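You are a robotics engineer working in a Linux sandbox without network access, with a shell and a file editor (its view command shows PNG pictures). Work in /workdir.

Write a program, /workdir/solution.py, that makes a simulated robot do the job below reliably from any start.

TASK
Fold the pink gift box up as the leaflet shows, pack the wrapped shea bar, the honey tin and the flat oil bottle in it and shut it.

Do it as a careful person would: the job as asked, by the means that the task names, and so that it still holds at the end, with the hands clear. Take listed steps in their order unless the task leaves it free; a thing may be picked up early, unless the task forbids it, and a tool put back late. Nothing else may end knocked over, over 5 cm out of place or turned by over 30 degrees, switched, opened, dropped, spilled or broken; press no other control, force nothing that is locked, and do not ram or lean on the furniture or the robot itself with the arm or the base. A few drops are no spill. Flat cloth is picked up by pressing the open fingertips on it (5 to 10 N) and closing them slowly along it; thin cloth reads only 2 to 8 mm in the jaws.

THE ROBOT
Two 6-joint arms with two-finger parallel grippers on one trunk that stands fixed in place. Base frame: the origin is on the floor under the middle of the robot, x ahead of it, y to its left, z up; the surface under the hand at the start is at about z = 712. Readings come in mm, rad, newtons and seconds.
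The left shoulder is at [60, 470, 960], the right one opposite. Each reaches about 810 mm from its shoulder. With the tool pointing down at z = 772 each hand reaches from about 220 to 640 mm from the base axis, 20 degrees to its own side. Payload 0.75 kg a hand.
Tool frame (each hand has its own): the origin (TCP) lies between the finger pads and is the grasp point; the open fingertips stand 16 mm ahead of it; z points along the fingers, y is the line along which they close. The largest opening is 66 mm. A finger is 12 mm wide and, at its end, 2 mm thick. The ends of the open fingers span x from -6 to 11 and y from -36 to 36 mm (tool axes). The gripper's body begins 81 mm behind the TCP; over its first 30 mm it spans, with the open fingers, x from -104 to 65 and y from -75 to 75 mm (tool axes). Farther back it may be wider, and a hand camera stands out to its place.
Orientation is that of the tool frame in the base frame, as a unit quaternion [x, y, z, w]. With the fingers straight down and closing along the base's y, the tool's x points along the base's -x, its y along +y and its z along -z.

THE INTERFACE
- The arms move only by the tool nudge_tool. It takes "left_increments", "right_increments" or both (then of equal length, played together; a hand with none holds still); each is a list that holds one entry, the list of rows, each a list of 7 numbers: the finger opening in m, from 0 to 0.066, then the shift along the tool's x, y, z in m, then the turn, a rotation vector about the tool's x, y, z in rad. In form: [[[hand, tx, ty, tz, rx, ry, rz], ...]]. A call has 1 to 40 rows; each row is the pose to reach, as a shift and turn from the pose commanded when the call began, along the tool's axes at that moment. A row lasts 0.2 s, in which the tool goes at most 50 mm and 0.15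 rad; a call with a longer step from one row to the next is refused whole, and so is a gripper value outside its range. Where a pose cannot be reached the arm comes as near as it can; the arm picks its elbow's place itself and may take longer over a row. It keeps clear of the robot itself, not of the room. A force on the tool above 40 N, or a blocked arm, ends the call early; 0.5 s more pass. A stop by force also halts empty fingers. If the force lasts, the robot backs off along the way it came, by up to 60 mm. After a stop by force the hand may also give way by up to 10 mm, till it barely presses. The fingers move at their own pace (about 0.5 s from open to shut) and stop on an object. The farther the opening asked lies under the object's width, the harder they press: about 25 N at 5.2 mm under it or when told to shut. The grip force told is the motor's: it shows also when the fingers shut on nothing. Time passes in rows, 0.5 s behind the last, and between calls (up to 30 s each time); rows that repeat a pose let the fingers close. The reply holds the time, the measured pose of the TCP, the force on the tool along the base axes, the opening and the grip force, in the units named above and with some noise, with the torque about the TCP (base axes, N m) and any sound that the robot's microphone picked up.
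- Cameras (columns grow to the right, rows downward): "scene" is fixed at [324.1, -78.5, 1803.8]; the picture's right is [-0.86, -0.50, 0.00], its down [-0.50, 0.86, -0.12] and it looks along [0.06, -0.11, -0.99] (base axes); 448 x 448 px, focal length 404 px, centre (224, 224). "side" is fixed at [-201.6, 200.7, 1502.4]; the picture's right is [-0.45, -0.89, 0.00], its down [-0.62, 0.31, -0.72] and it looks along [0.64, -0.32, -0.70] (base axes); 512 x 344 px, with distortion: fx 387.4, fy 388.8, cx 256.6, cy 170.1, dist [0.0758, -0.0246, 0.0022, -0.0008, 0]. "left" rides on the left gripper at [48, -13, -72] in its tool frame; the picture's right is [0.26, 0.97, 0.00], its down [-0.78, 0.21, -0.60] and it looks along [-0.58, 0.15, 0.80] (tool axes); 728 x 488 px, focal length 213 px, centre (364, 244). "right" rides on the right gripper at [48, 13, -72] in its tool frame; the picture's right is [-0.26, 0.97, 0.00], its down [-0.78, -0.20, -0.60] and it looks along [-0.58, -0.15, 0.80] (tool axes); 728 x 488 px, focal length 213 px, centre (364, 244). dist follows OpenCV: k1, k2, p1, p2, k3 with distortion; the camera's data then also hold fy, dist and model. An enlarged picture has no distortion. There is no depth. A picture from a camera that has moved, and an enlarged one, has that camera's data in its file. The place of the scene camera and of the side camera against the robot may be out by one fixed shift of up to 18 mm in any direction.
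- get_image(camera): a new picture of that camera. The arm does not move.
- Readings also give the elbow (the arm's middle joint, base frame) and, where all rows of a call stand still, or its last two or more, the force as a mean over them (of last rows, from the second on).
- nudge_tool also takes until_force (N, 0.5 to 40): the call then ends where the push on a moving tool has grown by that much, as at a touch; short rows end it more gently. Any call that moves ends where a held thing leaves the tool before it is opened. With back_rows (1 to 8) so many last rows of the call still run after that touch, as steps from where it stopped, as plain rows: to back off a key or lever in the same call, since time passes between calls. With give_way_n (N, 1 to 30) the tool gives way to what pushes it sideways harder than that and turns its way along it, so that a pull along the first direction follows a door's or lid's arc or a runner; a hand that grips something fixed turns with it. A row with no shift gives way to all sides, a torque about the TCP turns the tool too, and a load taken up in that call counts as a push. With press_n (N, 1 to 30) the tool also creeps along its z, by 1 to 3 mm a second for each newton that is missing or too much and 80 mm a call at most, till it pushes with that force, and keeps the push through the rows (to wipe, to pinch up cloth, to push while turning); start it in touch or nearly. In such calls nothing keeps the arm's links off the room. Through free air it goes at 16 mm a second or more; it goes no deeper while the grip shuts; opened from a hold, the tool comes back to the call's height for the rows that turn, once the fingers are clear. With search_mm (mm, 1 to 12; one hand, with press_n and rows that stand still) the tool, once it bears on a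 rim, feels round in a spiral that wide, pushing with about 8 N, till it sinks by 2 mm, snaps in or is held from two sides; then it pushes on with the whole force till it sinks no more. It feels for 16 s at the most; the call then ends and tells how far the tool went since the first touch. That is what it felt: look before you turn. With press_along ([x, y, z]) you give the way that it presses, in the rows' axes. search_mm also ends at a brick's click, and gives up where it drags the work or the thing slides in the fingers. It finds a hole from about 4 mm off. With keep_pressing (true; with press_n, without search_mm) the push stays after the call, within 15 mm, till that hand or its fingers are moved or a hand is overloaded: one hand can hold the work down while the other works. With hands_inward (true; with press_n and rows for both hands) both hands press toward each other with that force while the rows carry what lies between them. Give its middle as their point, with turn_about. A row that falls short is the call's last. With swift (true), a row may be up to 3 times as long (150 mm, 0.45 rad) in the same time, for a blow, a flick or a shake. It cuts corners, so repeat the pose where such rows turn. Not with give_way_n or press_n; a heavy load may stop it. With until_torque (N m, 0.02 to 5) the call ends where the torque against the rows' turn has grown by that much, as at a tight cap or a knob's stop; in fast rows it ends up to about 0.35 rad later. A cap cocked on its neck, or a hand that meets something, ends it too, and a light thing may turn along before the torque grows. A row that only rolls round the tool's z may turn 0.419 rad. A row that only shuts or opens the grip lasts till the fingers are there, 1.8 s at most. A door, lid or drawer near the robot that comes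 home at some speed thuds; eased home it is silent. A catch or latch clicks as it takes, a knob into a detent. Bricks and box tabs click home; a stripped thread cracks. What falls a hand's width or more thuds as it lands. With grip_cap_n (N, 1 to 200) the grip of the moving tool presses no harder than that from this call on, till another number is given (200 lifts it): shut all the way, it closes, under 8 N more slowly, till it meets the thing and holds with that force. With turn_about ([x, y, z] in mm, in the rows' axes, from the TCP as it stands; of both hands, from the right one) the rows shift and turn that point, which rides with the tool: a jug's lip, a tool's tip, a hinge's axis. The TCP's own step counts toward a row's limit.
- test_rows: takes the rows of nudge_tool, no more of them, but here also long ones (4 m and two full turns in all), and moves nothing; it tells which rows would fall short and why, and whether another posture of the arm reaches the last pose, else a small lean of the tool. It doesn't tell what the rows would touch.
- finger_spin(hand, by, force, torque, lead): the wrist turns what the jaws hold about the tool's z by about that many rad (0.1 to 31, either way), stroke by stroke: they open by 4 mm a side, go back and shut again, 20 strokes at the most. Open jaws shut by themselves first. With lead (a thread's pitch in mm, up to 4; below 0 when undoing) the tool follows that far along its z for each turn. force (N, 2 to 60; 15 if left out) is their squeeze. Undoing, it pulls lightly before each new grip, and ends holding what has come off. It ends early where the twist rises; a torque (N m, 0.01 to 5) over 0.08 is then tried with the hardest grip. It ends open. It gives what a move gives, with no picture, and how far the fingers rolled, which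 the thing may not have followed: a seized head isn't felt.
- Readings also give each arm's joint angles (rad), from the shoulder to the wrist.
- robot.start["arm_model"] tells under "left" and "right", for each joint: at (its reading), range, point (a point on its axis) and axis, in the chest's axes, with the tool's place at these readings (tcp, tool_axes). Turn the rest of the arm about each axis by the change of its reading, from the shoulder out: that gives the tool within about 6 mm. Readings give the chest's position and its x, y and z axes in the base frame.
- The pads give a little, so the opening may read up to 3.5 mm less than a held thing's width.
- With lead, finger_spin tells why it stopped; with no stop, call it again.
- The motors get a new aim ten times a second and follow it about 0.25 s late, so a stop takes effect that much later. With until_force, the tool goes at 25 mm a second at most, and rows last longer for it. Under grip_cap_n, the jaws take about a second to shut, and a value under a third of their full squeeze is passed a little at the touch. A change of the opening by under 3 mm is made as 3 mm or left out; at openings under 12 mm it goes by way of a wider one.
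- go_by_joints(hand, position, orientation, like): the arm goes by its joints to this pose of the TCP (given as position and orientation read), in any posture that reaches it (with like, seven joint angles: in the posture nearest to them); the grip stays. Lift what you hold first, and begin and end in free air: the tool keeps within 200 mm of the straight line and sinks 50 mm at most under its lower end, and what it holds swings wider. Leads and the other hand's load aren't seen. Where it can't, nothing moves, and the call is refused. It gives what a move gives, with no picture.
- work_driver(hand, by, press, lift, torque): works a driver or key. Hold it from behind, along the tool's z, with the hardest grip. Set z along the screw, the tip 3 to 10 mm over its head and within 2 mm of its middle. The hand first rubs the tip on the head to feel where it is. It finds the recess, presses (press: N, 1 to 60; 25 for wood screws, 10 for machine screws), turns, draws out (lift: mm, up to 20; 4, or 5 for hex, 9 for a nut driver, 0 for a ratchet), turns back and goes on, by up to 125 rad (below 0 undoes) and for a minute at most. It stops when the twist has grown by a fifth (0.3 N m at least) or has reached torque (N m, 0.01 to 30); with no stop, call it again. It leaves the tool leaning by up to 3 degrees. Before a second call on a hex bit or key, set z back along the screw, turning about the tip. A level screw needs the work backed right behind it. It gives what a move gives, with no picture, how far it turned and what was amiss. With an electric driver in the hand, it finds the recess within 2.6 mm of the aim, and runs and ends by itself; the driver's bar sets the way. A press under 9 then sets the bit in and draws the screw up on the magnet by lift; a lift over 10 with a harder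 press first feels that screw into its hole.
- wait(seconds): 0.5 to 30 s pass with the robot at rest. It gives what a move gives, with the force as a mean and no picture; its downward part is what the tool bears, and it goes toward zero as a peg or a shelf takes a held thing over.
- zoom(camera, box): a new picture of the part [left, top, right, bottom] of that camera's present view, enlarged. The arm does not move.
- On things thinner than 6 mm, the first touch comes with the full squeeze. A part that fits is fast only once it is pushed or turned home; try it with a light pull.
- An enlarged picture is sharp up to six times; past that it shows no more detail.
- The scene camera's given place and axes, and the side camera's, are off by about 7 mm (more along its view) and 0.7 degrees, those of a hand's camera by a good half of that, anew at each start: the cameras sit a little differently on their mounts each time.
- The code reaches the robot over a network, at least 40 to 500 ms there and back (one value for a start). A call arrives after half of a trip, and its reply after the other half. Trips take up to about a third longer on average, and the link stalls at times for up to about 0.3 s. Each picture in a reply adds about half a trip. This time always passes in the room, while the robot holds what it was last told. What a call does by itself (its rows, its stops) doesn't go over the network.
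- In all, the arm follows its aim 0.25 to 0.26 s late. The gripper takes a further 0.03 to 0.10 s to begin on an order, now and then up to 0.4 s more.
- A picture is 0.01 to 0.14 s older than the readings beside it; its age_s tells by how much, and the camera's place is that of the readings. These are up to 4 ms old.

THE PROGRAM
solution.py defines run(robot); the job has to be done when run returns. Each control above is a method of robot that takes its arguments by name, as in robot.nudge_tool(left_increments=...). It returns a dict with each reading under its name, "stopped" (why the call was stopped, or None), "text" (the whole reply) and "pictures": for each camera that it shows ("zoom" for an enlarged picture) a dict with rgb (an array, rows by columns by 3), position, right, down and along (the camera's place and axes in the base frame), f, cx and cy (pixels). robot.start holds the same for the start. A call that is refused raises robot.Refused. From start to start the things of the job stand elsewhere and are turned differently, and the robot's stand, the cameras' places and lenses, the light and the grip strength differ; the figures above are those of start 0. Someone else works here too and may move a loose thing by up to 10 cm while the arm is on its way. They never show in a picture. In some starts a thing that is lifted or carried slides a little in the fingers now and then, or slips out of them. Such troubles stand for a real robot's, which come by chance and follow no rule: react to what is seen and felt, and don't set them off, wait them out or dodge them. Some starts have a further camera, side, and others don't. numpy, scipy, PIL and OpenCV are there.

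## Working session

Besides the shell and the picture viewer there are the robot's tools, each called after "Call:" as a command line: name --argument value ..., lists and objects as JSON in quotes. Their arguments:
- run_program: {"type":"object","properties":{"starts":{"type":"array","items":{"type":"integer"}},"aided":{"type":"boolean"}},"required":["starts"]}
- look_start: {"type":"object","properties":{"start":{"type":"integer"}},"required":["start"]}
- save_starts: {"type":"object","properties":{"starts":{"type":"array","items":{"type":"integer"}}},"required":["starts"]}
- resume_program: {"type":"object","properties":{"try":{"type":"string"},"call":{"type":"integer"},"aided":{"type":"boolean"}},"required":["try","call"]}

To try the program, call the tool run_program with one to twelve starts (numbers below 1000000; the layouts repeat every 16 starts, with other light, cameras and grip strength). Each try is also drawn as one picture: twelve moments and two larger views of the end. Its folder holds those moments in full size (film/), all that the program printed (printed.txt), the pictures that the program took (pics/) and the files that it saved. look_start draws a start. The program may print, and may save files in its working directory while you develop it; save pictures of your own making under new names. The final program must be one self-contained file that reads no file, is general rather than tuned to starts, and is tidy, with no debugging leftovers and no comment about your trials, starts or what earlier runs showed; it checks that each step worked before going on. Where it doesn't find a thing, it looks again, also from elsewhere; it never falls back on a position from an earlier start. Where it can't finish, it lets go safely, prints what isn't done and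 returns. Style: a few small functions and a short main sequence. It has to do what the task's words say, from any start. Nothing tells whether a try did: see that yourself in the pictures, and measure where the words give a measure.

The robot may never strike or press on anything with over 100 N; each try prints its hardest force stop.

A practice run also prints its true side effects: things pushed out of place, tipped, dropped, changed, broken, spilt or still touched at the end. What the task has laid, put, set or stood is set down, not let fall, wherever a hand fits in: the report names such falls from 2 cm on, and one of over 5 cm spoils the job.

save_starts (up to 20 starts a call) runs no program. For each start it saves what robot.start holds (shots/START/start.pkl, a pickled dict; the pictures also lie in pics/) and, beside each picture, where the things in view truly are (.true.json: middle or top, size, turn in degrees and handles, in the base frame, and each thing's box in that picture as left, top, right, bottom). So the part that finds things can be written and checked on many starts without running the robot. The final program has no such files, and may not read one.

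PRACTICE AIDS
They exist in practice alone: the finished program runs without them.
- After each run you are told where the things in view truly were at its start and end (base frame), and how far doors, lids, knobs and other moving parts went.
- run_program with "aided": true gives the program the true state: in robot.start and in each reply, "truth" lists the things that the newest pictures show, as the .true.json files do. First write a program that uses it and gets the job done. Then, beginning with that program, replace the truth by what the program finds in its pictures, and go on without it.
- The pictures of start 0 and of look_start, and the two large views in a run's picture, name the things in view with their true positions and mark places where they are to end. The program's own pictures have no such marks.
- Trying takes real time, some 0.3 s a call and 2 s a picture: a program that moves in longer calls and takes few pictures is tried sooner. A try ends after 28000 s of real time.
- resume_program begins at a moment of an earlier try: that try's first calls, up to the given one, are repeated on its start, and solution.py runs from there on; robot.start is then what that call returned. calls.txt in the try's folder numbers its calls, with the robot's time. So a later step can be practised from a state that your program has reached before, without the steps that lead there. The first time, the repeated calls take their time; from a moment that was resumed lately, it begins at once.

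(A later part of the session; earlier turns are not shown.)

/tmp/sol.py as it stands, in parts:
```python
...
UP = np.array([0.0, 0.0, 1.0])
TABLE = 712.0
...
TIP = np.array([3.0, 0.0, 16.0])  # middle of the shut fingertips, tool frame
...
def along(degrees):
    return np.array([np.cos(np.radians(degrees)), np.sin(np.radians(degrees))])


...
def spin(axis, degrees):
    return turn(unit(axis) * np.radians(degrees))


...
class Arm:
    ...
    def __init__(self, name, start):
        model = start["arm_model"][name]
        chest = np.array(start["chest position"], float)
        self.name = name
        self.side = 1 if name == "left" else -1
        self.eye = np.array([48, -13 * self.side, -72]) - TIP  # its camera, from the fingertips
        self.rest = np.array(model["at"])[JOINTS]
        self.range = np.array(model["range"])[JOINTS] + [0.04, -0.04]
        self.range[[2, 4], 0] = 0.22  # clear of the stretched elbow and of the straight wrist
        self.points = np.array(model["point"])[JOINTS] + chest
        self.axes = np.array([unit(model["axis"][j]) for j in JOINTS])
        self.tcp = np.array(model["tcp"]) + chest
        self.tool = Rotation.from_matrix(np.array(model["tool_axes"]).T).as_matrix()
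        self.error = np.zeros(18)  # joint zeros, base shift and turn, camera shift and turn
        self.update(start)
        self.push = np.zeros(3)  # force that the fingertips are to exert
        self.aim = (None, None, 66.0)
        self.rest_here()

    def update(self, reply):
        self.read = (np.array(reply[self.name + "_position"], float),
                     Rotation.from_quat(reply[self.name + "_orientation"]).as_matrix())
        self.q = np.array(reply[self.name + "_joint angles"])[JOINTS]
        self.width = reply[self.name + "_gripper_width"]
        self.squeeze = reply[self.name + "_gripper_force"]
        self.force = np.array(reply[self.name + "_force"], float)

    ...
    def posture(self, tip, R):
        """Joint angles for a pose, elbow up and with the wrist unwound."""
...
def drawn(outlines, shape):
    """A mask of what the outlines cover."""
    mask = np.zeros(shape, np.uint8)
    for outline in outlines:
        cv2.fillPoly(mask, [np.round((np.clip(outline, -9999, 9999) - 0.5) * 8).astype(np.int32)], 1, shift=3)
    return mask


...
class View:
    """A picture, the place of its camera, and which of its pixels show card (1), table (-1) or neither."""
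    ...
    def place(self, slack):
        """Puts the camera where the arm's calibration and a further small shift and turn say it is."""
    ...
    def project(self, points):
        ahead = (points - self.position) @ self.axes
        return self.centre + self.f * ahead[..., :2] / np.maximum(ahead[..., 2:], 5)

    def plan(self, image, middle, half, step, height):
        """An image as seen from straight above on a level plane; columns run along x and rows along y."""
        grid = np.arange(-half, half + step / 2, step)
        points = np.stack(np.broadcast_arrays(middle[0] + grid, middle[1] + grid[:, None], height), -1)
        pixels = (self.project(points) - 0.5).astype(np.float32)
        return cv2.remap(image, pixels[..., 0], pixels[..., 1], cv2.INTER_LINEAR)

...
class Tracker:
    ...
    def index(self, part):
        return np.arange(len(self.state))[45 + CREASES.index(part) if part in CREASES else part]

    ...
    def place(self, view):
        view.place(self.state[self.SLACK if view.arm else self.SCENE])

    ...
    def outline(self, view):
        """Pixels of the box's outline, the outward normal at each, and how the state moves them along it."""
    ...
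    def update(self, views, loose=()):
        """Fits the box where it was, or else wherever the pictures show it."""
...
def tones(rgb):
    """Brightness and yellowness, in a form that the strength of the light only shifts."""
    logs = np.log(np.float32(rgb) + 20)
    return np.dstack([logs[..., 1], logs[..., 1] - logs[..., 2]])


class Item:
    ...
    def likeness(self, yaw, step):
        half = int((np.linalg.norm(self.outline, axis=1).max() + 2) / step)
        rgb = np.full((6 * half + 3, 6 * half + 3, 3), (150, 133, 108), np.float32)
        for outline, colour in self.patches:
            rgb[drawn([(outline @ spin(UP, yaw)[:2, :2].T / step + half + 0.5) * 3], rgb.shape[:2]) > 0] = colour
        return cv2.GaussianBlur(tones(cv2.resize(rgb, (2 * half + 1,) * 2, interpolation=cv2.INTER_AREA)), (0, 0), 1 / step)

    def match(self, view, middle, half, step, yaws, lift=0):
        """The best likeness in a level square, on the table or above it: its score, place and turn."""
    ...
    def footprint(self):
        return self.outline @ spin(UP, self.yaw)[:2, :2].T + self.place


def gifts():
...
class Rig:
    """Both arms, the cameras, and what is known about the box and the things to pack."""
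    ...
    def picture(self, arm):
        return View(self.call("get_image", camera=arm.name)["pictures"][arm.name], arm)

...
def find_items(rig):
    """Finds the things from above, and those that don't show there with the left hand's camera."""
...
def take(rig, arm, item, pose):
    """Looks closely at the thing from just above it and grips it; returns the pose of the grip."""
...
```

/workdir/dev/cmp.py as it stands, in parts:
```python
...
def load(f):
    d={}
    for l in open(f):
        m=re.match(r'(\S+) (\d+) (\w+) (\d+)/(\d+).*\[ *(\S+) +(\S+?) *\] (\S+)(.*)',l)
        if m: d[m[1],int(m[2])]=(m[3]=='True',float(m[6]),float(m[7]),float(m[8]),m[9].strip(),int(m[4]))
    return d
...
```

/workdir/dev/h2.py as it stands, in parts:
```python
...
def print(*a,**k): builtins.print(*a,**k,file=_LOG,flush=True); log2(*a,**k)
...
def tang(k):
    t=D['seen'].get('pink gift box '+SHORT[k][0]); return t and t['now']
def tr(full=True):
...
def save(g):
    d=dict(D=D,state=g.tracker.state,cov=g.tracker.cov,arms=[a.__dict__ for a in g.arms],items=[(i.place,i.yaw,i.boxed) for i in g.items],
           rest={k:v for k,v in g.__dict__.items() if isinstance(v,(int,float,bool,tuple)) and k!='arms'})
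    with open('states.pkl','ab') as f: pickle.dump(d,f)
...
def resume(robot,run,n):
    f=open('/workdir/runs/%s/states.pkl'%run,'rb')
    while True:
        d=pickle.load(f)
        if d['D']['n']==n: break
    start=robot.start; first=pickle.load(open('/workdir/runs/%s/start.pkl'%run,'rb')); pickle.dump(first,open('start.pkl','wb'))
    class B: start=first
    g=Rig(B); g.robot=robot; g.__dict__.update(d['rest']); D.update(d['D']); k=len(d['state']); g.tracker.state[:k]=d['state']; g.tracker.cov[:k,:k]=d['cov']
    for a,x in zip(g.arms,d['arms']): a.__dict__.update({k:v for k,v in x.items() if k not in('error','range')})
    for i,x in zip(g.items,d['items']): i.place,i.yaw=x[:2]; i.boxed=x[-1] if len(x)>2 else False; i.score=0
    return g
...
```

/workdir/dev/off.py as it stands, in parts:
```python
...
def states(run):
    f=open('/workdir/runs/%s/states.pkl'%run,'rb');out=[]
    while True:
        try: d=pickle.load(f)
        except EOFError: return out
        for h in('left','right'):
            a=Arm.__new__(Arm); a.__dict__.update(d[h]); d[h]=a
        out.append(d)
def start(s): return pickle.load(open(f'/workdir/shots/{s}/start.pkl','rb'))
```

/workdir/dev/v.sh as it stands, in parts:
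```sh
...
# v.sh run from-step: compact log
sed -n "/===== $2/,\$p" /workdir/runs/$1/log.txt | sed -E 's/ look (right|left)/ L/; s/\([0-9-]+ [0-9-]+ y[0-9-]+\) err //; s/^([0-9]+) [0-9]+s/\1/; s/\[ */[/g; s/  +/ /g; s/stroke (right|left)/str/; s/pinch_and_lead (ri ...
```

View /tmp/m.png

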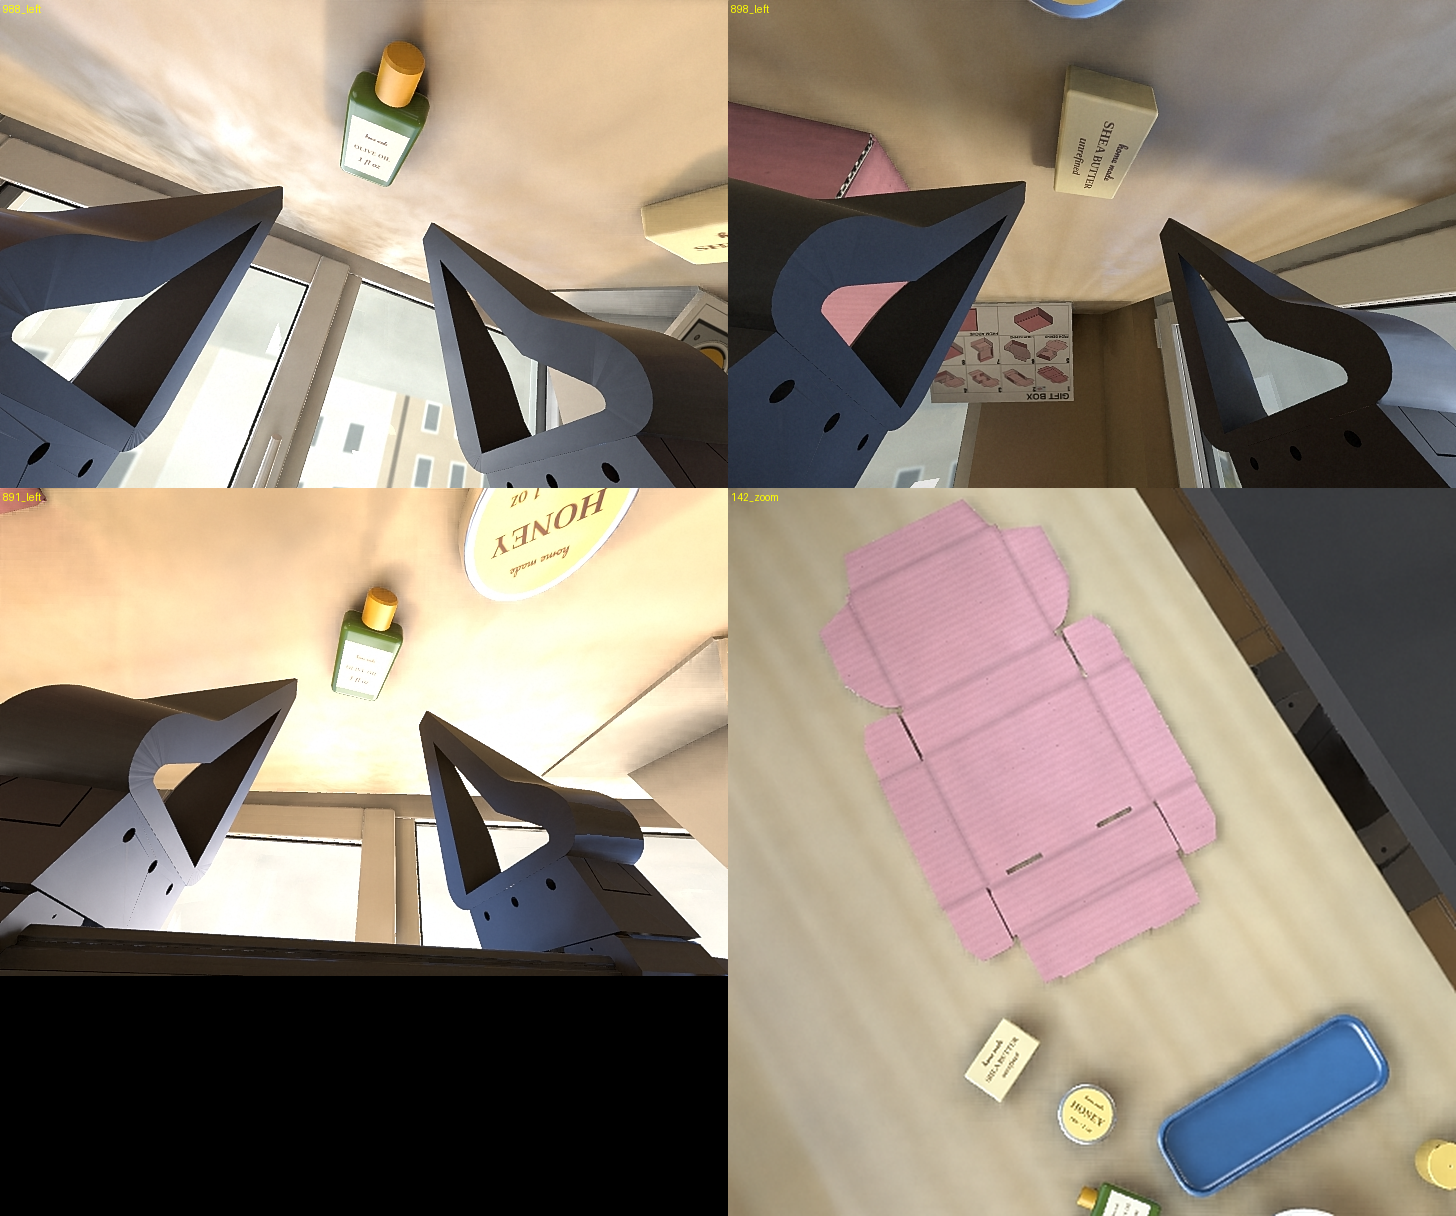

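```bash
cd /workdir && cat > dev/takes.py <<'E'
# collects the close looks of take() from full runs -> /tmp/takes.pkl
import pickle,sys,glob,re,json,os; sys.path.insert(0,'/tmp')
from sol import *
from PIL import Image
out=[]
for run in sorted(glob.glob('/workdir/runs/078_*')+glob.glob('/workdir/runs/082_*')+sys.argv[1:]):
    calls=[l.split() for l in open(run+'/calls.txt') if l[0].isdigit()]
    pn=[int(c[0]) for c in calls if c[-1] in('get_image','zoom')]
    pics=sorted(glob.glob(run+'/pics/*.png'),key=lambda f:int(os.path.basename(f).split('_')[0]))
    pics=[p for p in pics if not os.path.basename(p).startswith('000_')]
    assert len(pics)==len(pn),(run,len(pics),len(pn))
    st={}
    f=open(run+'/states.pkl','rb')
    try:
        while True: d=pickle.load(f); st[d['D']['n']]=d
    except EOFError: pass
    first=pickle.load(open(run+'/start.pkl','rb'))
    class B: start=first
    for l in open(run+'/log.txt'):
        m=re.match(r'(\d+) (?:\d+s )?take (left|right) (\w+)',l)
        if not m: continue
        n=int(m[1]); d=st[n]; g=Rig(B); k=len(d['state']); g.tracker.state[:k]=d['state']
        i=next(i for i,c in enumerate(pn) if c>n); j=json.load(open(pics[i][:-3]+'json')); j['rgb']=np.array(Image.open(pics[i]).convert('RGB'))
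        arm=g.left if m[2]=='left' else g.right
        s=arm.side; C=np.column_stack([[0.26*s,0.97,0],[-0.78,0.205*s,-0.6],[-0.58,0.15*s,0.8]]); C=Rotation.from_matrix(C).as_matrix()
        R=Rotation.from_matrix(np.column_stack([j[k] for k in('right','down','along')])@C.T).as_matrix(); p=np.array(j['position'])-R@[48,-13*s,-72]
        e=arm.error.copy(); arm.error[:]=0; arm.q=arm.posture(p+R@TIP,R); arm.error[:]=e; arm.read=(p,R)
        v=View(j,arm); idx=[it.name.split()[-1] for it in g.items].index(m[3])
        t=d['D']['seen'].get(g.items[idx].name); b=d['D']['seen']['pink gift box']
        out.append(dict(run=os.path.basename(run),n=n,pic=pics[i],rgb=v.rgb,position=v.position,axes=v.axes,f=v.f,centre=v.centre,item=idx,place=d['items'][idx][0],yaw=d['items'][idx][1],true=t,failed='RAISED' in l))
pickle.dump(out,open('/tmp/takes.pkl','wb')); print(len(out))
E
cat src/*.py > /tmp/sol.py; python3 dev/takes.py; cat > /tmp/t3.py <<'E'
import pickle,sys; sys.path.insert(0,'/tmp')
from sol import *
from PIL import Image,ImageDraw
T=pickle.load(open('/tmp/takes.pkl','rb')); tiles=[]; seen=set()
for t in T:
    key=(t['run'],t['item'],tuple(np.round(t['place']/8)))
    if key in seen: continue
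    seen.add(key)
    v=View.__new__(View); v.__dict__.update(t)
    im=Image.fromarray(v.plan(v.rgb,t['place'],64,1,TABLE+20)); d=v.position-np.r_[t['place'],TABLE+20]
    it=gifts()[t['item']]; it.place=np.array([64,64]); it.yaw=t['yaw']
    dr=ImageDraw.Draw(im); dr.polygon([tuple(p) for p in it.footprint()],outline=(255,0,0)); dr.text((1,1),'%s %d %d%s'%(t['run'][-2:],t['n'],np.degrees(np.arctan2(np.hypot(*d[:2]),d[2])),' F'*t['failed']),fill=(0,0,255))
    tiles.append(np.array(im))
while len(tiles)%10: tiles.append(0*tiles[0])
Image.fromarray(np.vstack([np.hstack(tiles[i:i+10]) for i in range(0,len(tiles),10)])).save('/tmp/m.png'); print(len(tiles))
E
python3 /tmp/t3.py
```

```text
78
70
```

View /tmp/m.png

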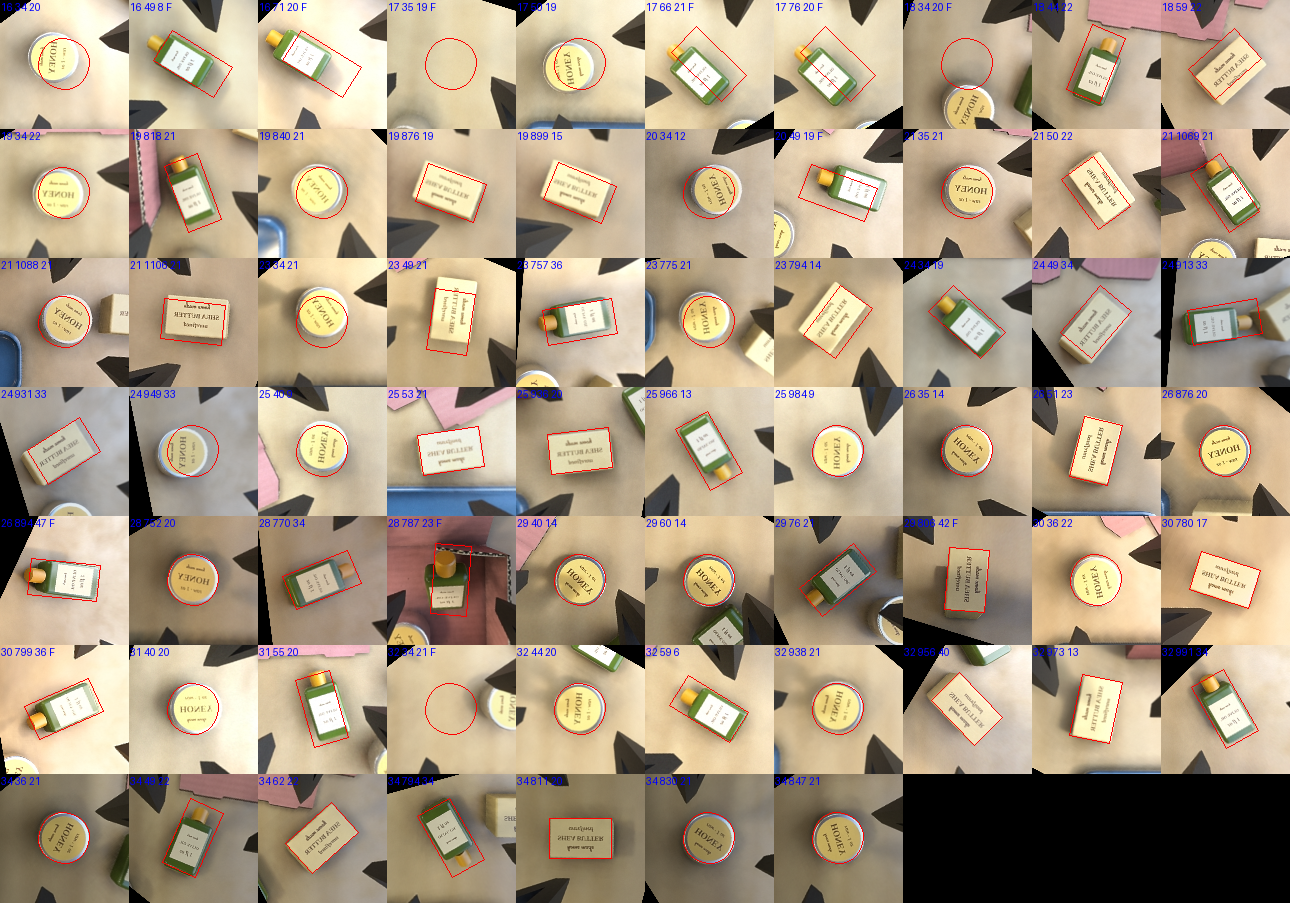

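```bash
cd /workdir && cat > /tmp/t4.py <<'E'
import pickle,sys; sys.path.insert(0,'/tmp')
from sol import *
from PIL import Image,ImageDraw
T=[t for t in pickle.load(open('/tmp/takes.pkl','rb')) if t['run'].startswith('082')]; tiles=[]; seen=set()
for t in T:
    key=(t['run'],t['item'],tuple(np.round(t['place']/8)))
    if key in seen or t['item']==0: continue
    seen.add(key)
    v=View.__new__(View); v.__dict__.update(t)
    h=(20,18,20)[t['item']]+3*(t['true']['centre'][2]>723.5)
    gx,gy=np.meshgrid(np.arange(-30,30.1,.4),np.arange(-45,45.1,.4)); P=np.stack([gx,gy,0*gx],-1)@spin(UP,t['yaw']).T+np.r_[t['place'],TABLE+h]
    px=(v.project(P)-.5).astype(np.float32); im=cv2.remap(v.rgb,px[...,0],px[...,1],cv2.INTER_LINEAR).copy()
    for k in range(-40,41,10): im[int((k+45)/.4),:8]=(255,0,0)
    for k in range(-20,21,10): im[:8,int((k+30)/.4)]=(255,0,0)
    tiles.append(im)
while len(tiles)%9: tiles.append(0*tiles[0])
Image.fromarray(np.vstack([np.hstack(tiles[i:i+9]) for i in range(0,len(tiles),9)])).save('/tmp/m.png'); print(len(tiles)); print(T[1]['true'],[t['true'] for t in T if t['item']==1][0])
E
python3 /tmp/t4.py
```

```text
27
{'name': 'wrapped shea bar', 'centre': [330.0, 143.0, 722.0], 'size': [62.0, 40.0, 20.0], 'yaw': -8.0, 'tilt': 0, 'foot_top_z': [712.0, 732.0]} {'name': 'flat oil bottle', 'centre': [545.0, 130.0, 721.0], 'size': [36.0, 70.0, 18.0], 'yaw': -31.0, 'tilt': 0, 'foot_top_z': [712.0, 730.0]}
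```

View /tmp/m.png

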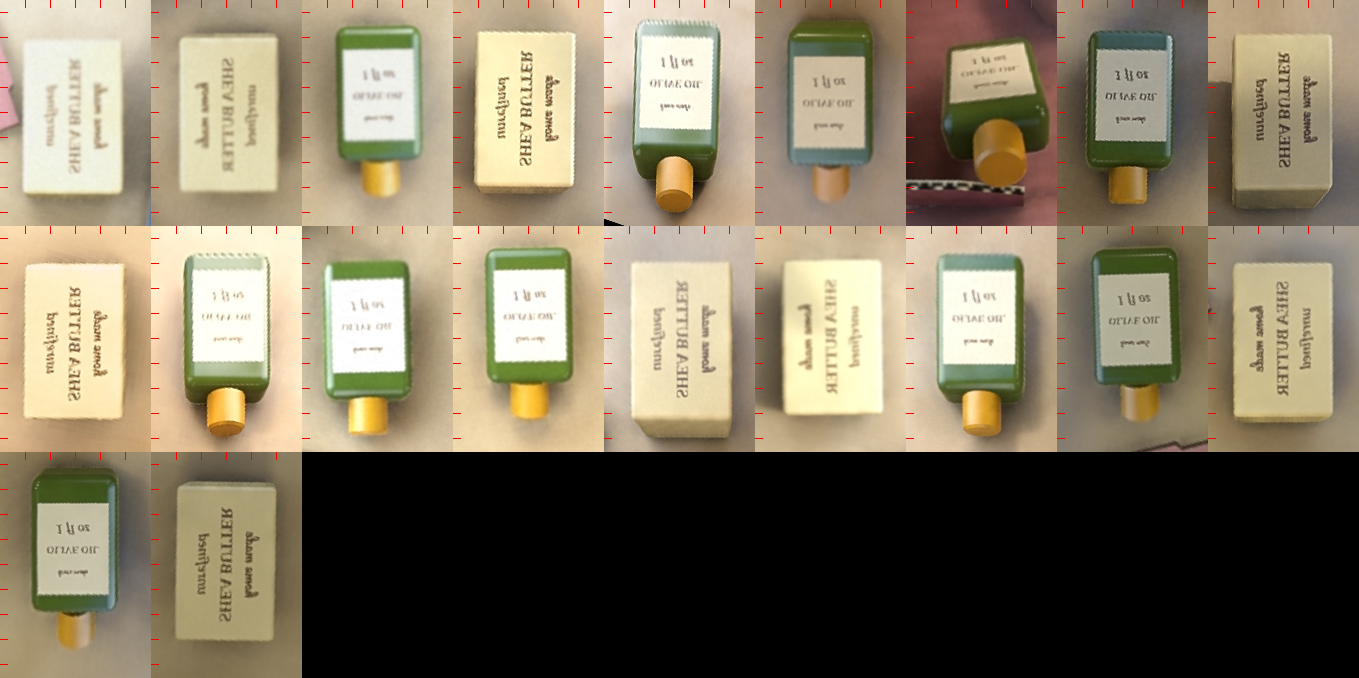

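```bash
cd /workdir && cat > /tmp/t5.py <<'E'
import pickle,sys; sys.path.insert(0,'/tmp')
from sol import *
np.set_printoptions(precision=2,suppress=True,linewidth=200)
T=pickle.load(open('/tmp/takes.pkl','rb')); seen=set(); rng=np.random.default_rng(0)
def hp(x,step,s): return x-cv2.GaussianBlur(x,(0,0),s/step) if s else x
def score(it,v,place,yaw,reach,s,mask,step=1.0,wy=1):
    L=it.likeness(yaw,step); half=len(L)//2
    seen=cv2.GaussianBlur(tones(v.plan(v.rgb,place,(half+reach+12)*step,step,TABLE+20)),(0,0),1/step)
    seen=hp(seen,step,s)[12:-12,12:-12]*np.float32([1,wy]); L=hp(L,step,s)*np.float32([1,wy])
    m=None
    if mask is not None:
        m=drawn([it.outline@spin(UP,yaw)[:2,:2].T/step+half+.5],L.shape[:2]); m=cv2.dilate(m,np.ones((2*mask+1,)*2)).astype(np.float32)
    return np.nan_to_num(cv2.matchTemplate(seen,L,cv2.TM_CCOEFF_NORMED,mask=m)).max()
S=[]
for t in T:
    key=(t['run'],t['item'],tuple(np.round(t['place']/8)))
    if key in seen or not t['run'].startswith('082'): continue
    seen.add(key); v=View.__new__(View); v.__dict__.update(t)
    if (t['run'][-2:],t['n']) in(('32',34),('28',787)): continue
    S.append((t,v,[along(rng.uniform(0,360))*rng.uniform(22,60) for _ in range(6)]))
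for s,mask,wy in ((0,None,1),(0,2,1),(6,None,1),(6,2,1),(4,2,1),(4,0,1),(4,2,.5),(3,1,.5)):
    row=''
    for k in range(3):
        it=gifts()[k]
        pos=np.array([max(score(it,v,t['place'],t['yaw']+d,7,s,mask,wy=wy) for d in(-4,0,4)) for t,v,o in S if t['item']==k])
        neg=np.array([max(score(it,v,t['place']+x,t['yaw']+d,7,s,mask,wy=wy) for d in(-4,0,4)) for t,v,o in S if t['item']==k for x in o])
        row+=' | pos %s neg %s'%(np.sort(pos)[[0,1,len(pos)//2]],np.percentile(neg,[50,90,100]))
    print(s,mask,wy,row)
E
python3 /tmp/t5.py
```

```text
0 None 1  | pos [0.6  0.67 0.79] neg [0.15 0.3  0.44] | pos [0.42 0.52 0.64] neg [0.08 0.15 0.21] | pos [0.45 0.57 0.64] neg [0.17 0.31 0.5 ]
0 2 1  | pos [0.64 0.69 0.78] neg [0.1  0.24 0.34] | pos [0.54 0.59 0.75] neg [0.13 0.24 0.29] | pos [0.58 0.68 0.81] neg [0.16 0.26 0.41]
6 None 1  | pos [0.62 0.63 0.73] neg [0.08 0.18 0.21] | pos [0.34 0.49 0.66] neg [0.09 0.14 0.18] | pos [0.61 0.67 0.72] neg [0.14 0.3  0.35]
6 2 1  | pos [0.63 0.64 0.72] neg [0.1  0.18 0.21] | pos [0.44 0.55 0.69] neg [0.14 0.22 0.25] | pos [0.75 0.75 0.82] neg [0.21 0.38 0.42]
4 2 1  | pos [0.57 0.58 0.68] neg [0.08 0.16 0.18] | pos [0.42 0.53 0.63] neg [0.14 0.21 0.26] | pos [0.73 0.75 0.81] neg [0.22 0.39 0.43]
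4 0 1  | pos [0.55 0.56 0.64] neg [0.08 0.14 0.18] | pos [0.42 0.53 0.67] neg [0.16 0.24 0.31] | pos [0.71 0.72 0.78] neg [0.21 0.36 0.45]
4 2 0.5  | pos [0.44 0.46 0.61] neg [0.11 0.2  0.26] | pos [0.41 0.48 0.7 ] neg [0.17 0.25 0.27] | pos [0.76 0.77 0.82] neg [0.22 0.39 0.43]
3 1 0.5  | pos [0.34 0.35 0.53] neg [0.11 0.16 0.2 ] | pos [0.41 0.47 0.69] neg [0.18 0.25 0.33] | pos [0.73 0.73 0.79] neg [0.23 0.39 0.45]
```

```bash
cd /workdir && cat > dev/overs.py <<'E'
# collects the overviews of find_items() from full runs -> /tmp/overs.pkl
import pickle,sys,glob,re,json,os; sys.path.insert(0,'/tmp')
from sol import *
from PIL import Image
out=[]
for run in sorted(glob.glob('/workdir/runs/078_*')+glob.glob('/workdir/runs/082_*')+sys.argv[1:]):
    calls=[l.split() for l in open(run+'/calls.txt') if l[0].isdigit()]
    pn=[int(c[0]) for c in calls if c[-1] in('get_image','zoom')]
    pics=sorted(glob.glob(run+'/pics/*.png'),key=lambda f:int(os.path.basename(f).split('_')[0]))
    pics=[p for p in pics if not os.path.basename(p).startswith('000_')]
    st={}
    f=open(run+'/states.pkl','rb')
    try:
        while True: d=pickle.load(f); st[d['D']['n']]=d
    except EOFError: pass
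    for l in open(run+'/log.txt'):
        m=re.match(r'(\d+) (?:\d+s )?find_items',l)
        if not m: continue
        n=int(m[1]); i=next(i for i,c in enumerate(pn) if c>n); later=[k for k in st if k>=pn[i]]
        if not later: continue
        d=st[min(later)]; j=json.load(open(pics[i][:-3]+'json')); j['rgb']=np.array(Image.open(pics[i]).convert('RGB'))
        v=View(j); v.place(d['state'][-6:] if run.split('/')[-1]>'08' else np.zeros(6))
        out.append(dict(run=os.path.basename(run),n=n,pic=pics[i],rgb=v.rgb,position=v.position,axes=v.axes,f=v.f,centre=v.centre,true=[d['D']['seen'].get(it.name) for it in gifts()]))
pickle.dump(out,open('/tmp/overs.pkl','wb')); print(len(out))
E
python3 dev/overs.py; cat > /tmp/t6.py <<'E'
import pickle,sys,time; sys.path.insert(0,'/tmp')
from sol import *
np.set_printoptions(precision=2,suppress=True,linewidth=200)
T=pickle.load(open('/tmp/overs.pkl','rb')); seen=set()
def best(it,seen,step,yaws,mask):
    out=None
    for yaw in yaws:
        L=it.likeness(yaw,step); half=len(L)//2; m=None
        if mask: m=cv2.dilate(drawn([it.outline@spin(UP,yaw)[:2,:2].T/step+half+.5],L.shape[:2]),np.ones((2*mask+1,)*2)).astype(np.float32)
        r=np.pad(np.nan_to_num(cv2.matchTemplate(seen,L,cv2.TM_CCOEFF_NORMED,mask=m),posinf=0,neginf=0),half); r[r>1]=0
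        out=r if out is None else np.maximum(out,r)
    return out
res={}
for t in T:
    key=(t['run'],tuple(np.round(np.array([x['centre'] for x in t['true']])/15).ravel()))
    if key in seen: continue
    seen.add(key); v=View.__new__(View); v.__dict__.update(t); mid=np.array([450,10])
    S=cv2.GaussianBlur(tones(v.plan(v.rgb,mid,340,2,TABLE+20)),(0,0),.5); g=np.arange(-340,341,2); P=np.dstack(np.meshgrid(g+mid[0],g+mid[1]))
    for mask in(0,1,2):
        for k,it in enumerate(gifts()):
            r=best(it,S,2,range(0,it.symmetry,10),mask); d=np.linalg.norm(P-t['true'][k]['centre'][:2],axis=2)
            j=np.argmax(r*(d>35))
            res.setdefault((mask,k),[]).append((r[d<25].max(),r[d>35].max(),t['run'][-2:],t['n'],P.reshape(-1,2)[j],t['true'][k]['centre'][2]))
for key,r in res.items():
    r.sort(key=lambda x:x[0]); print(key,len(r),'pos',[('%.2f'%x[0],x[2],x[3]) for x in r[:4]],'med %.2f'%r[len(r)//2][0])
    r.sort(key=lambda x:-x[1]); print('      neg',[('%.2f'%x[1],x[2],x[3],tuple(x[4].tolist())) for x in r[:3]],'med %.2f'%r[len(r)//2][1],'least margin',['%.2f'%m for m in sorted(x[0]-x[1] for x in r)[:4]])
E
time python3 /tmp/t6.py
```

```text
104
(0, 0) 78 pos [('0.55', '23', 47), ('0.56', '16', 47), ('0.57', '23', 771), ('0.57', '23', 63)] med 0.79
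      neg [('0.52', '23', 808, (360, 38)), ('0.52', '23', 63, (498, 248)), ('0.52', '23', 771, (498, 248))] med 0.44 least margin ['0.05', '0.06', '0.06', '0.09']
(0, 1) 78 pos [('0.24', '31', 68), ('0.44', '19', 833), ('0.45', '19', 870), ('0.45', '19', 855)] med 0.69
      neg [('0.68', '19', 47, (516, 130)), ('0.68', '19', 33, (516, 130)), ('0.58', '16', 47, (484, 46))] med 0.40 least margin ['-0.14', '0.01', '0.02', '0.02']
(0, 2) 78 pos [('0.54', '17', 34), ('0.54', '17', 63), ('0.54', '17', 49), ('0.62', '23', 771)] med 0.77
      neg [('0.65', '19', 833, (360, 74)), ('0.61', '21', 1065, (358, 80)), ('0.61', '21', 1083, (352, 82))] med 0.56 least margin ['-0.00', '0.02', '0.02', '0.03']
(1, 0) 78 pos [('0.49', '23', 47), ('0.49', '23', 771), ('0.50', '16', 47), ('0.50', '23', 63)] med 0.76
      neg [('0.47', '29', 88, (342, 50)), ('0.47', '29', 73, (342, 50)), ('0.47', '29', 59, (342, 50))] med 0.40 least margin ['0.03', '0.03', '0.06', '0.10']
(1, 1) 78 pos [('0.35', '31', 68), ('0.57', '23', 808), ('0.59', '23', 771), ('0.59', '23', 789)] med 0.75
      neg [('0.74', '19', 47, (516, 130)), ('0.74', '19', 33, (516, 130)), ('0.67', '16', 47, (486, 48))] med 0.56 least margin ['-0.19', '-0.04', '-0.03', '0.00']
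(1, 2) 78 pos [('0.40', '17', 34), ('0.40', '17', 63), ('0.40', '17', 49), ('0.52', '23', 771)] med 0.74
      neg [('0.59', '23', 47, (398, -36)), ('0.59', '29', 59, (240, -80)), ('0.58', '29', 73, (240, -80))] med 0.50 least margin ['-0.13', '-0.12', '-0.11', '-0.06']
(2, 0) 78 pos [('0.53', '23', 47), ('0.54', '16', 47), ('0.55', '23', 771), ('0.55', '23', 63)] med 0.78
      neg [('0.49', '23', 808, (360, 38)), ('0.48', '23', 771, (498, 248)), ('0.48', '23', 63, (498, 248))] med 0.43 least margin ['0.06', '0.06', '0.07', '0.12']
(2, 1) 78 pos [('0.32', '31', 68), ('0.55', '23', 808), ('0.56', '19', 920), ('0.58', '19', 833)] med 0.73
      neg [('0.72', '19', 47, (516, 130)), ('0.72', '19', 33, (516, 130)), ('0.65', '16', 47, (486, 48))] med 0.52 least margin ['-0.17', '-0.01', '-0.00', '0.01']
(2, 2) 78 pos [('0.47', '17', 34), ('0.48', '17', 63), ('0.48', '17', 49), ('0.57', '23', 771)] med 0.78
      neg [('0.63', '34', 35, (430, 60)), ('0.62', '29', 39, (330, -22)), ('0.62', '34', 73, (442, 62))] med 0.55 least margin ['-0.09', '-0.08', '-0.08', '-0.02']
real	8m2.261s
user	8m6.240s
sys	0m4.611s
```

```bash
cd /workdir && cat > /tmp/t6.py <<'E'
import pickle,sys,time; sys.path.insert(0,'/tmp')
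from sol import *
np.set_printoptions(precision=2,suppress=True,linewidth=200)
T=pickle.load(open('/tmp/overs.pkl','rb')); seen=set()
Ls={}
def best(it,seen,step,yaws):
    out=None
    for yaw in yaws:
        if (it.name,yaw) not in Ls: Ls[it.name,yaw]=it.likeness(yaw,step)
        L=Ls[it.name,yaw]; r=np.pad(cv2.matchTemplate(seen,L,cv2.TM_CCOEFF_NORMED),len(L)//2)
        out=r if out is None else np.maximum(out,r)
    return out
res={}
for t in T:
    key=(t['run'],tuple(np.round(np.array([x['centre'] for x in t['true']])/15).ravel()))
    if key in seen or (t['run'][-2:],t['n'])==('31',68): continue
    seen.add(key); v=View(dict(rgb=t['rgb'],f=t['f'],cx=t['centre'][0],cy=t['centre'][1],position=t['position'],right=t['axes'][:,0],down=t['axes'][:,1],along=t['axes'][:,2])); mid=np.array([450,10])
    g=np.arange(-340,341,2); P=np.dstack(np.meshgrid(g+mid[0],g+mid[1]))
    for mode in(0,1):
        rgb=v.rgb if not mode else np.where(v.pink[...,None]>0.14,np.median(v.rgb[v.evidence<0],0),v.rgb).astype(np.uint8)
        S=cv2.GaussianBlur(tones(v.plan(rgb,mid,340,2,TABLE+20)),(0,0),.5)
        for k,it in enumerate(gifts()):
            r=best(it,S,2,range(0,it.symmetry,10)); d=np.linalg.norm(P-t['true'][k]['centre'][:2],axis=2)
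            other=np.min([np.linalg.norm(P-x['centre'][:2],axis=2) for x in t['true']],axis=0)
            j=np.argmax(r*(other>45)); j2=np.argmax(r*(d>45)*(other<=45))
            res.setdefault((mode,k),[]).append((r[d<45].max(),r.ravel()[j],t['run'][-2:],t['n'],P.reshape(-1,2)[j],r.ravel()[j2]))
for key,r in res.items():
    r.sort(key=lambda x:x[0]); print(key,len(r),'pos',[('%.2f'%x[0],x[2],x[3]) for x in r[:4]],'med %.2f'%r[len(r)//2][0])
    r.sort(key=lambda x:-x[1]); print('      neg',[('%.2f'%x[1],x[2],x[3],tuple(x[4].tolist())) for x in r[:3]],'med %.2f'%r[len(r)//2][1],'least margin',['%.2f'%m for m in sorted(x[0]-x[1] for x in r)[:4]],'rivals',['%.2f'%m for m in sorted(x[0]-x[5] for x in r)[:3]])
E
time python3 /tmp/t6.py
```

```text
(0, 0) 78 pos [('0.70', '31', 39), ('0.72', '25', 64), ('0.72', '25', 950), ('0.73', '25', 979)] med 0.79
      neg [('0.49', '29', 73, (342, 50)), ('0.49', '29', 88, (342, 50)), ('0.49', '29', 59, (342, 50))] med 0.43 least margin ['0.25', '0.26', '0.27', '0.27'] rivals ['0.25', '0.26', '0.28']
(0, 1) 78 pos [('0.24', '31', 90), ('0.44', '19', 833), ('0.45', '19', 870), ('0.45', '19', 855)] med 0.73
      neg [('0.50', '16', 47, (488, 48)), ('0.49', '16', 33, (488, 48)), ('0.44', '30', 794, (504, 192))] med 0.38 least margin ['-0.10', '0.01', '0.02', '0.03'] rivals ['-0.14', '0.04', '0.05']
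(0, 2) 78 pos [('0.63', '29', 39), ('0.64', '29', 59), ('0.64', '29', 73), ('0.64', '29', 88)] med 0.78
      neg [('0.65', '19', 833, (360, 74)), ('0.61', '21', 1065, (358, 80)), ('0.61', '21', 1083, (352, 82))] med 0.56 least margin ['0.06', '0.06', '0.06', '0.07'] rivals ['0.11', '0.13', '0.14']
(1, 0) 78 pos [('0.61', '19', 920), ('0.70', '31', 39), ('0.70', '23', 808), ('0.72', '25', 64)] med 0.78
      neg [('0.45', '28', 765, (332, 154)), ('0.45', '34', 825, (184, -78)), ('0.45', '34', 844, (184, -78))] med 0.38 least margin ['0.21', '0.29', '0.29', '0.32'] rivals ['0.30', '0.31', '0.35']
(1, 1) 78 pos [('0.24', '31', 90), ('0.37', '19', 920), ('0.44', '19', 855), ('0.45', '19', 870)] med 0.73
      neg [('0.50', '16', 47, (488, 48)), ('0.49', '16', 33, (488, 48)), ('0.44', '30', 794, (504, 192))] med 0.39 least margin ['-0.10', '-0.04', '0.01', '0.02'] rivals ['-0.14', '-0.01', '0.04']
(1, 2) 78 pos [('0.48', '25', 998), ('0.51', '34', 860), ('0.52', '23', 808), ('0.55', '25', 979)] med 0.76
      neg [('0.63', '34', 60, (348, -240)), ('0.63', '34', 73, (350, -242)), ('0.63', '34', 47, (350, -244))] med 0.55 least margin ['-0.08', '-0.04', '-0.04', '0.01'] rivals ['0.07', '0.08', '0.09']
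real	1m59.072s
user	1m58.659s
sys	0m0.633s
```

```bash
cd /workdir && python3 - <<'E'
s=open('/tmp/t6.py').read()
s=s.replace("for mode in(0,1):\n        rgb=v.rgb if not mode else np.where(v.pink[...,None]>0.14,np.median(v.rgb[v.evidence<0],0),v.rgb).astype(np.uint8)","for mode in((1,1.5),(1.5,3)):\n        rgb=v.rgb; W[:]=mode")
s=s.replace("Ls={}\n","""Ls={}; W=[1,1]
import sol
def tones(rgb):
    logs=np.log(np.float32(rgb)+20); return np.dstack([logs[...,1],W[0]*(logs[...,1]-logs[...,2]),W[1]*(logs[...,0]-logs[...,1])])
sol.tones=tones
""").replace("(it.name,yaw) not in Ls: Ls[it.name,yaw]","(it.name,yaw,W[1]) not in Ls: Ls[it.name,yaw,W[1]]").replace("L=Ls[it.name,yaw];","L=Ls[it.name,yaw,W[1]];")
s=s.replace("(t['run'][-2:],t['n'])==('31',68)","(t['run'][-2:]=='31' and t['n']>60) or (t['run'][-2:]=='19' and t['n']>915)")
open('/tmp/t7.py','w').write(s)
E
time python3 /tmp/t7.py
```

```text
((1, 1.5), 0) 76 pos [('0.67', '31', 39), ('0.68', '19', 33), ('0.70', '30', 794), ('0.70', '30', 48)] med 0.77
      neg [('0.44', '26', 889, (204, -36)), ('0.43', '34', 825, (184, -78)), ('0.43', '34', 844, (184, -78))] med 0.34 least margin ['0.33', '0.33', '0.34', '0.34'] rivals ['0.32', '0.36', '0.36']
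((1, 1.5), 1) 76 pos [('0.49', '19', 870), ('0.49', '19', 855), ('0.49', '19', 833), ('0.49', '19', 894)] med 0.74
      neg [('0.56', '16', 47, (488, 48)), ('0.55', '16', 33, (488, 48)), ('0.40', '19', 47, (522, 134))] med 0.31 least margin ['0.19', '0.20', '0.20', '0.20'] rivals ['0.19', '0.19', '0.19']
((1, 1.5), 2) 76 pos [('0.63', '29', 39), ('0.64', '29', 73), ('0.64', '29', 59), ('0.64', '29', 88)] med 0.78
      neg [('0.65', '19', 833, (360, 74)), ('0.61', '21', 1083, (352, 82)), ('0.60', '21', 1065, (358, 80))] med 0.54 least margin ['0.07', '0.07', '0.07', '0.08'] rivals ['0.12', '0.13', '0.13']
((1.5, 3), 0) 76 pos [('0.59', '19', 33), ('0.63', '25', 998), ('0.66', '30', 776), ('0.66', '30', 794)] med 0.78
      neg [('0.47', '26', 889, (204, -38)), ('0.46', '25', 998, (432, 324)), ('0.46', '25', 979, (432, 324))] med 0.34 least margin ['0.17', '0.24', '0.24', '0.26'] rivals ['0.34', '0.39', '0.39']
((1.5, 3), 1) 76 pos [('0.58', '19', 870), ('0.58', '19', 894), ('0.58', '19', 855), ('0.59', '19', 833)] med 0.79
      neg [('0.59', '16', 47, (488, 48)), ('0.59', '16', 33, (488, 48)), ('0.43', '19', 33, (522, 134))] med 0.37 least margin ['0.23', '0.23', '0.24', '0.25'] rivals ['0.26', '0.26', '0.26']
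((1.5, 3), 2) 76 pos [('0.56', '28', 38), ('0.57', '28', 765), ('0.57', '28', 783), ('0.62', '29', 73)] med 0.76
      neg [('0.62', '19', 833, (360, 74)), ('0.58', '21', 1083, (352, 82)), ('0.56', '21', 1065, (358, 80))] med 0.46 least margin ['0.11', '0.11', '0.12', '0.13'] rivals ['0.02', '0.02', '0.14']
real	3m1.371s
user	3m0.838s
sys	0m0.828s
```

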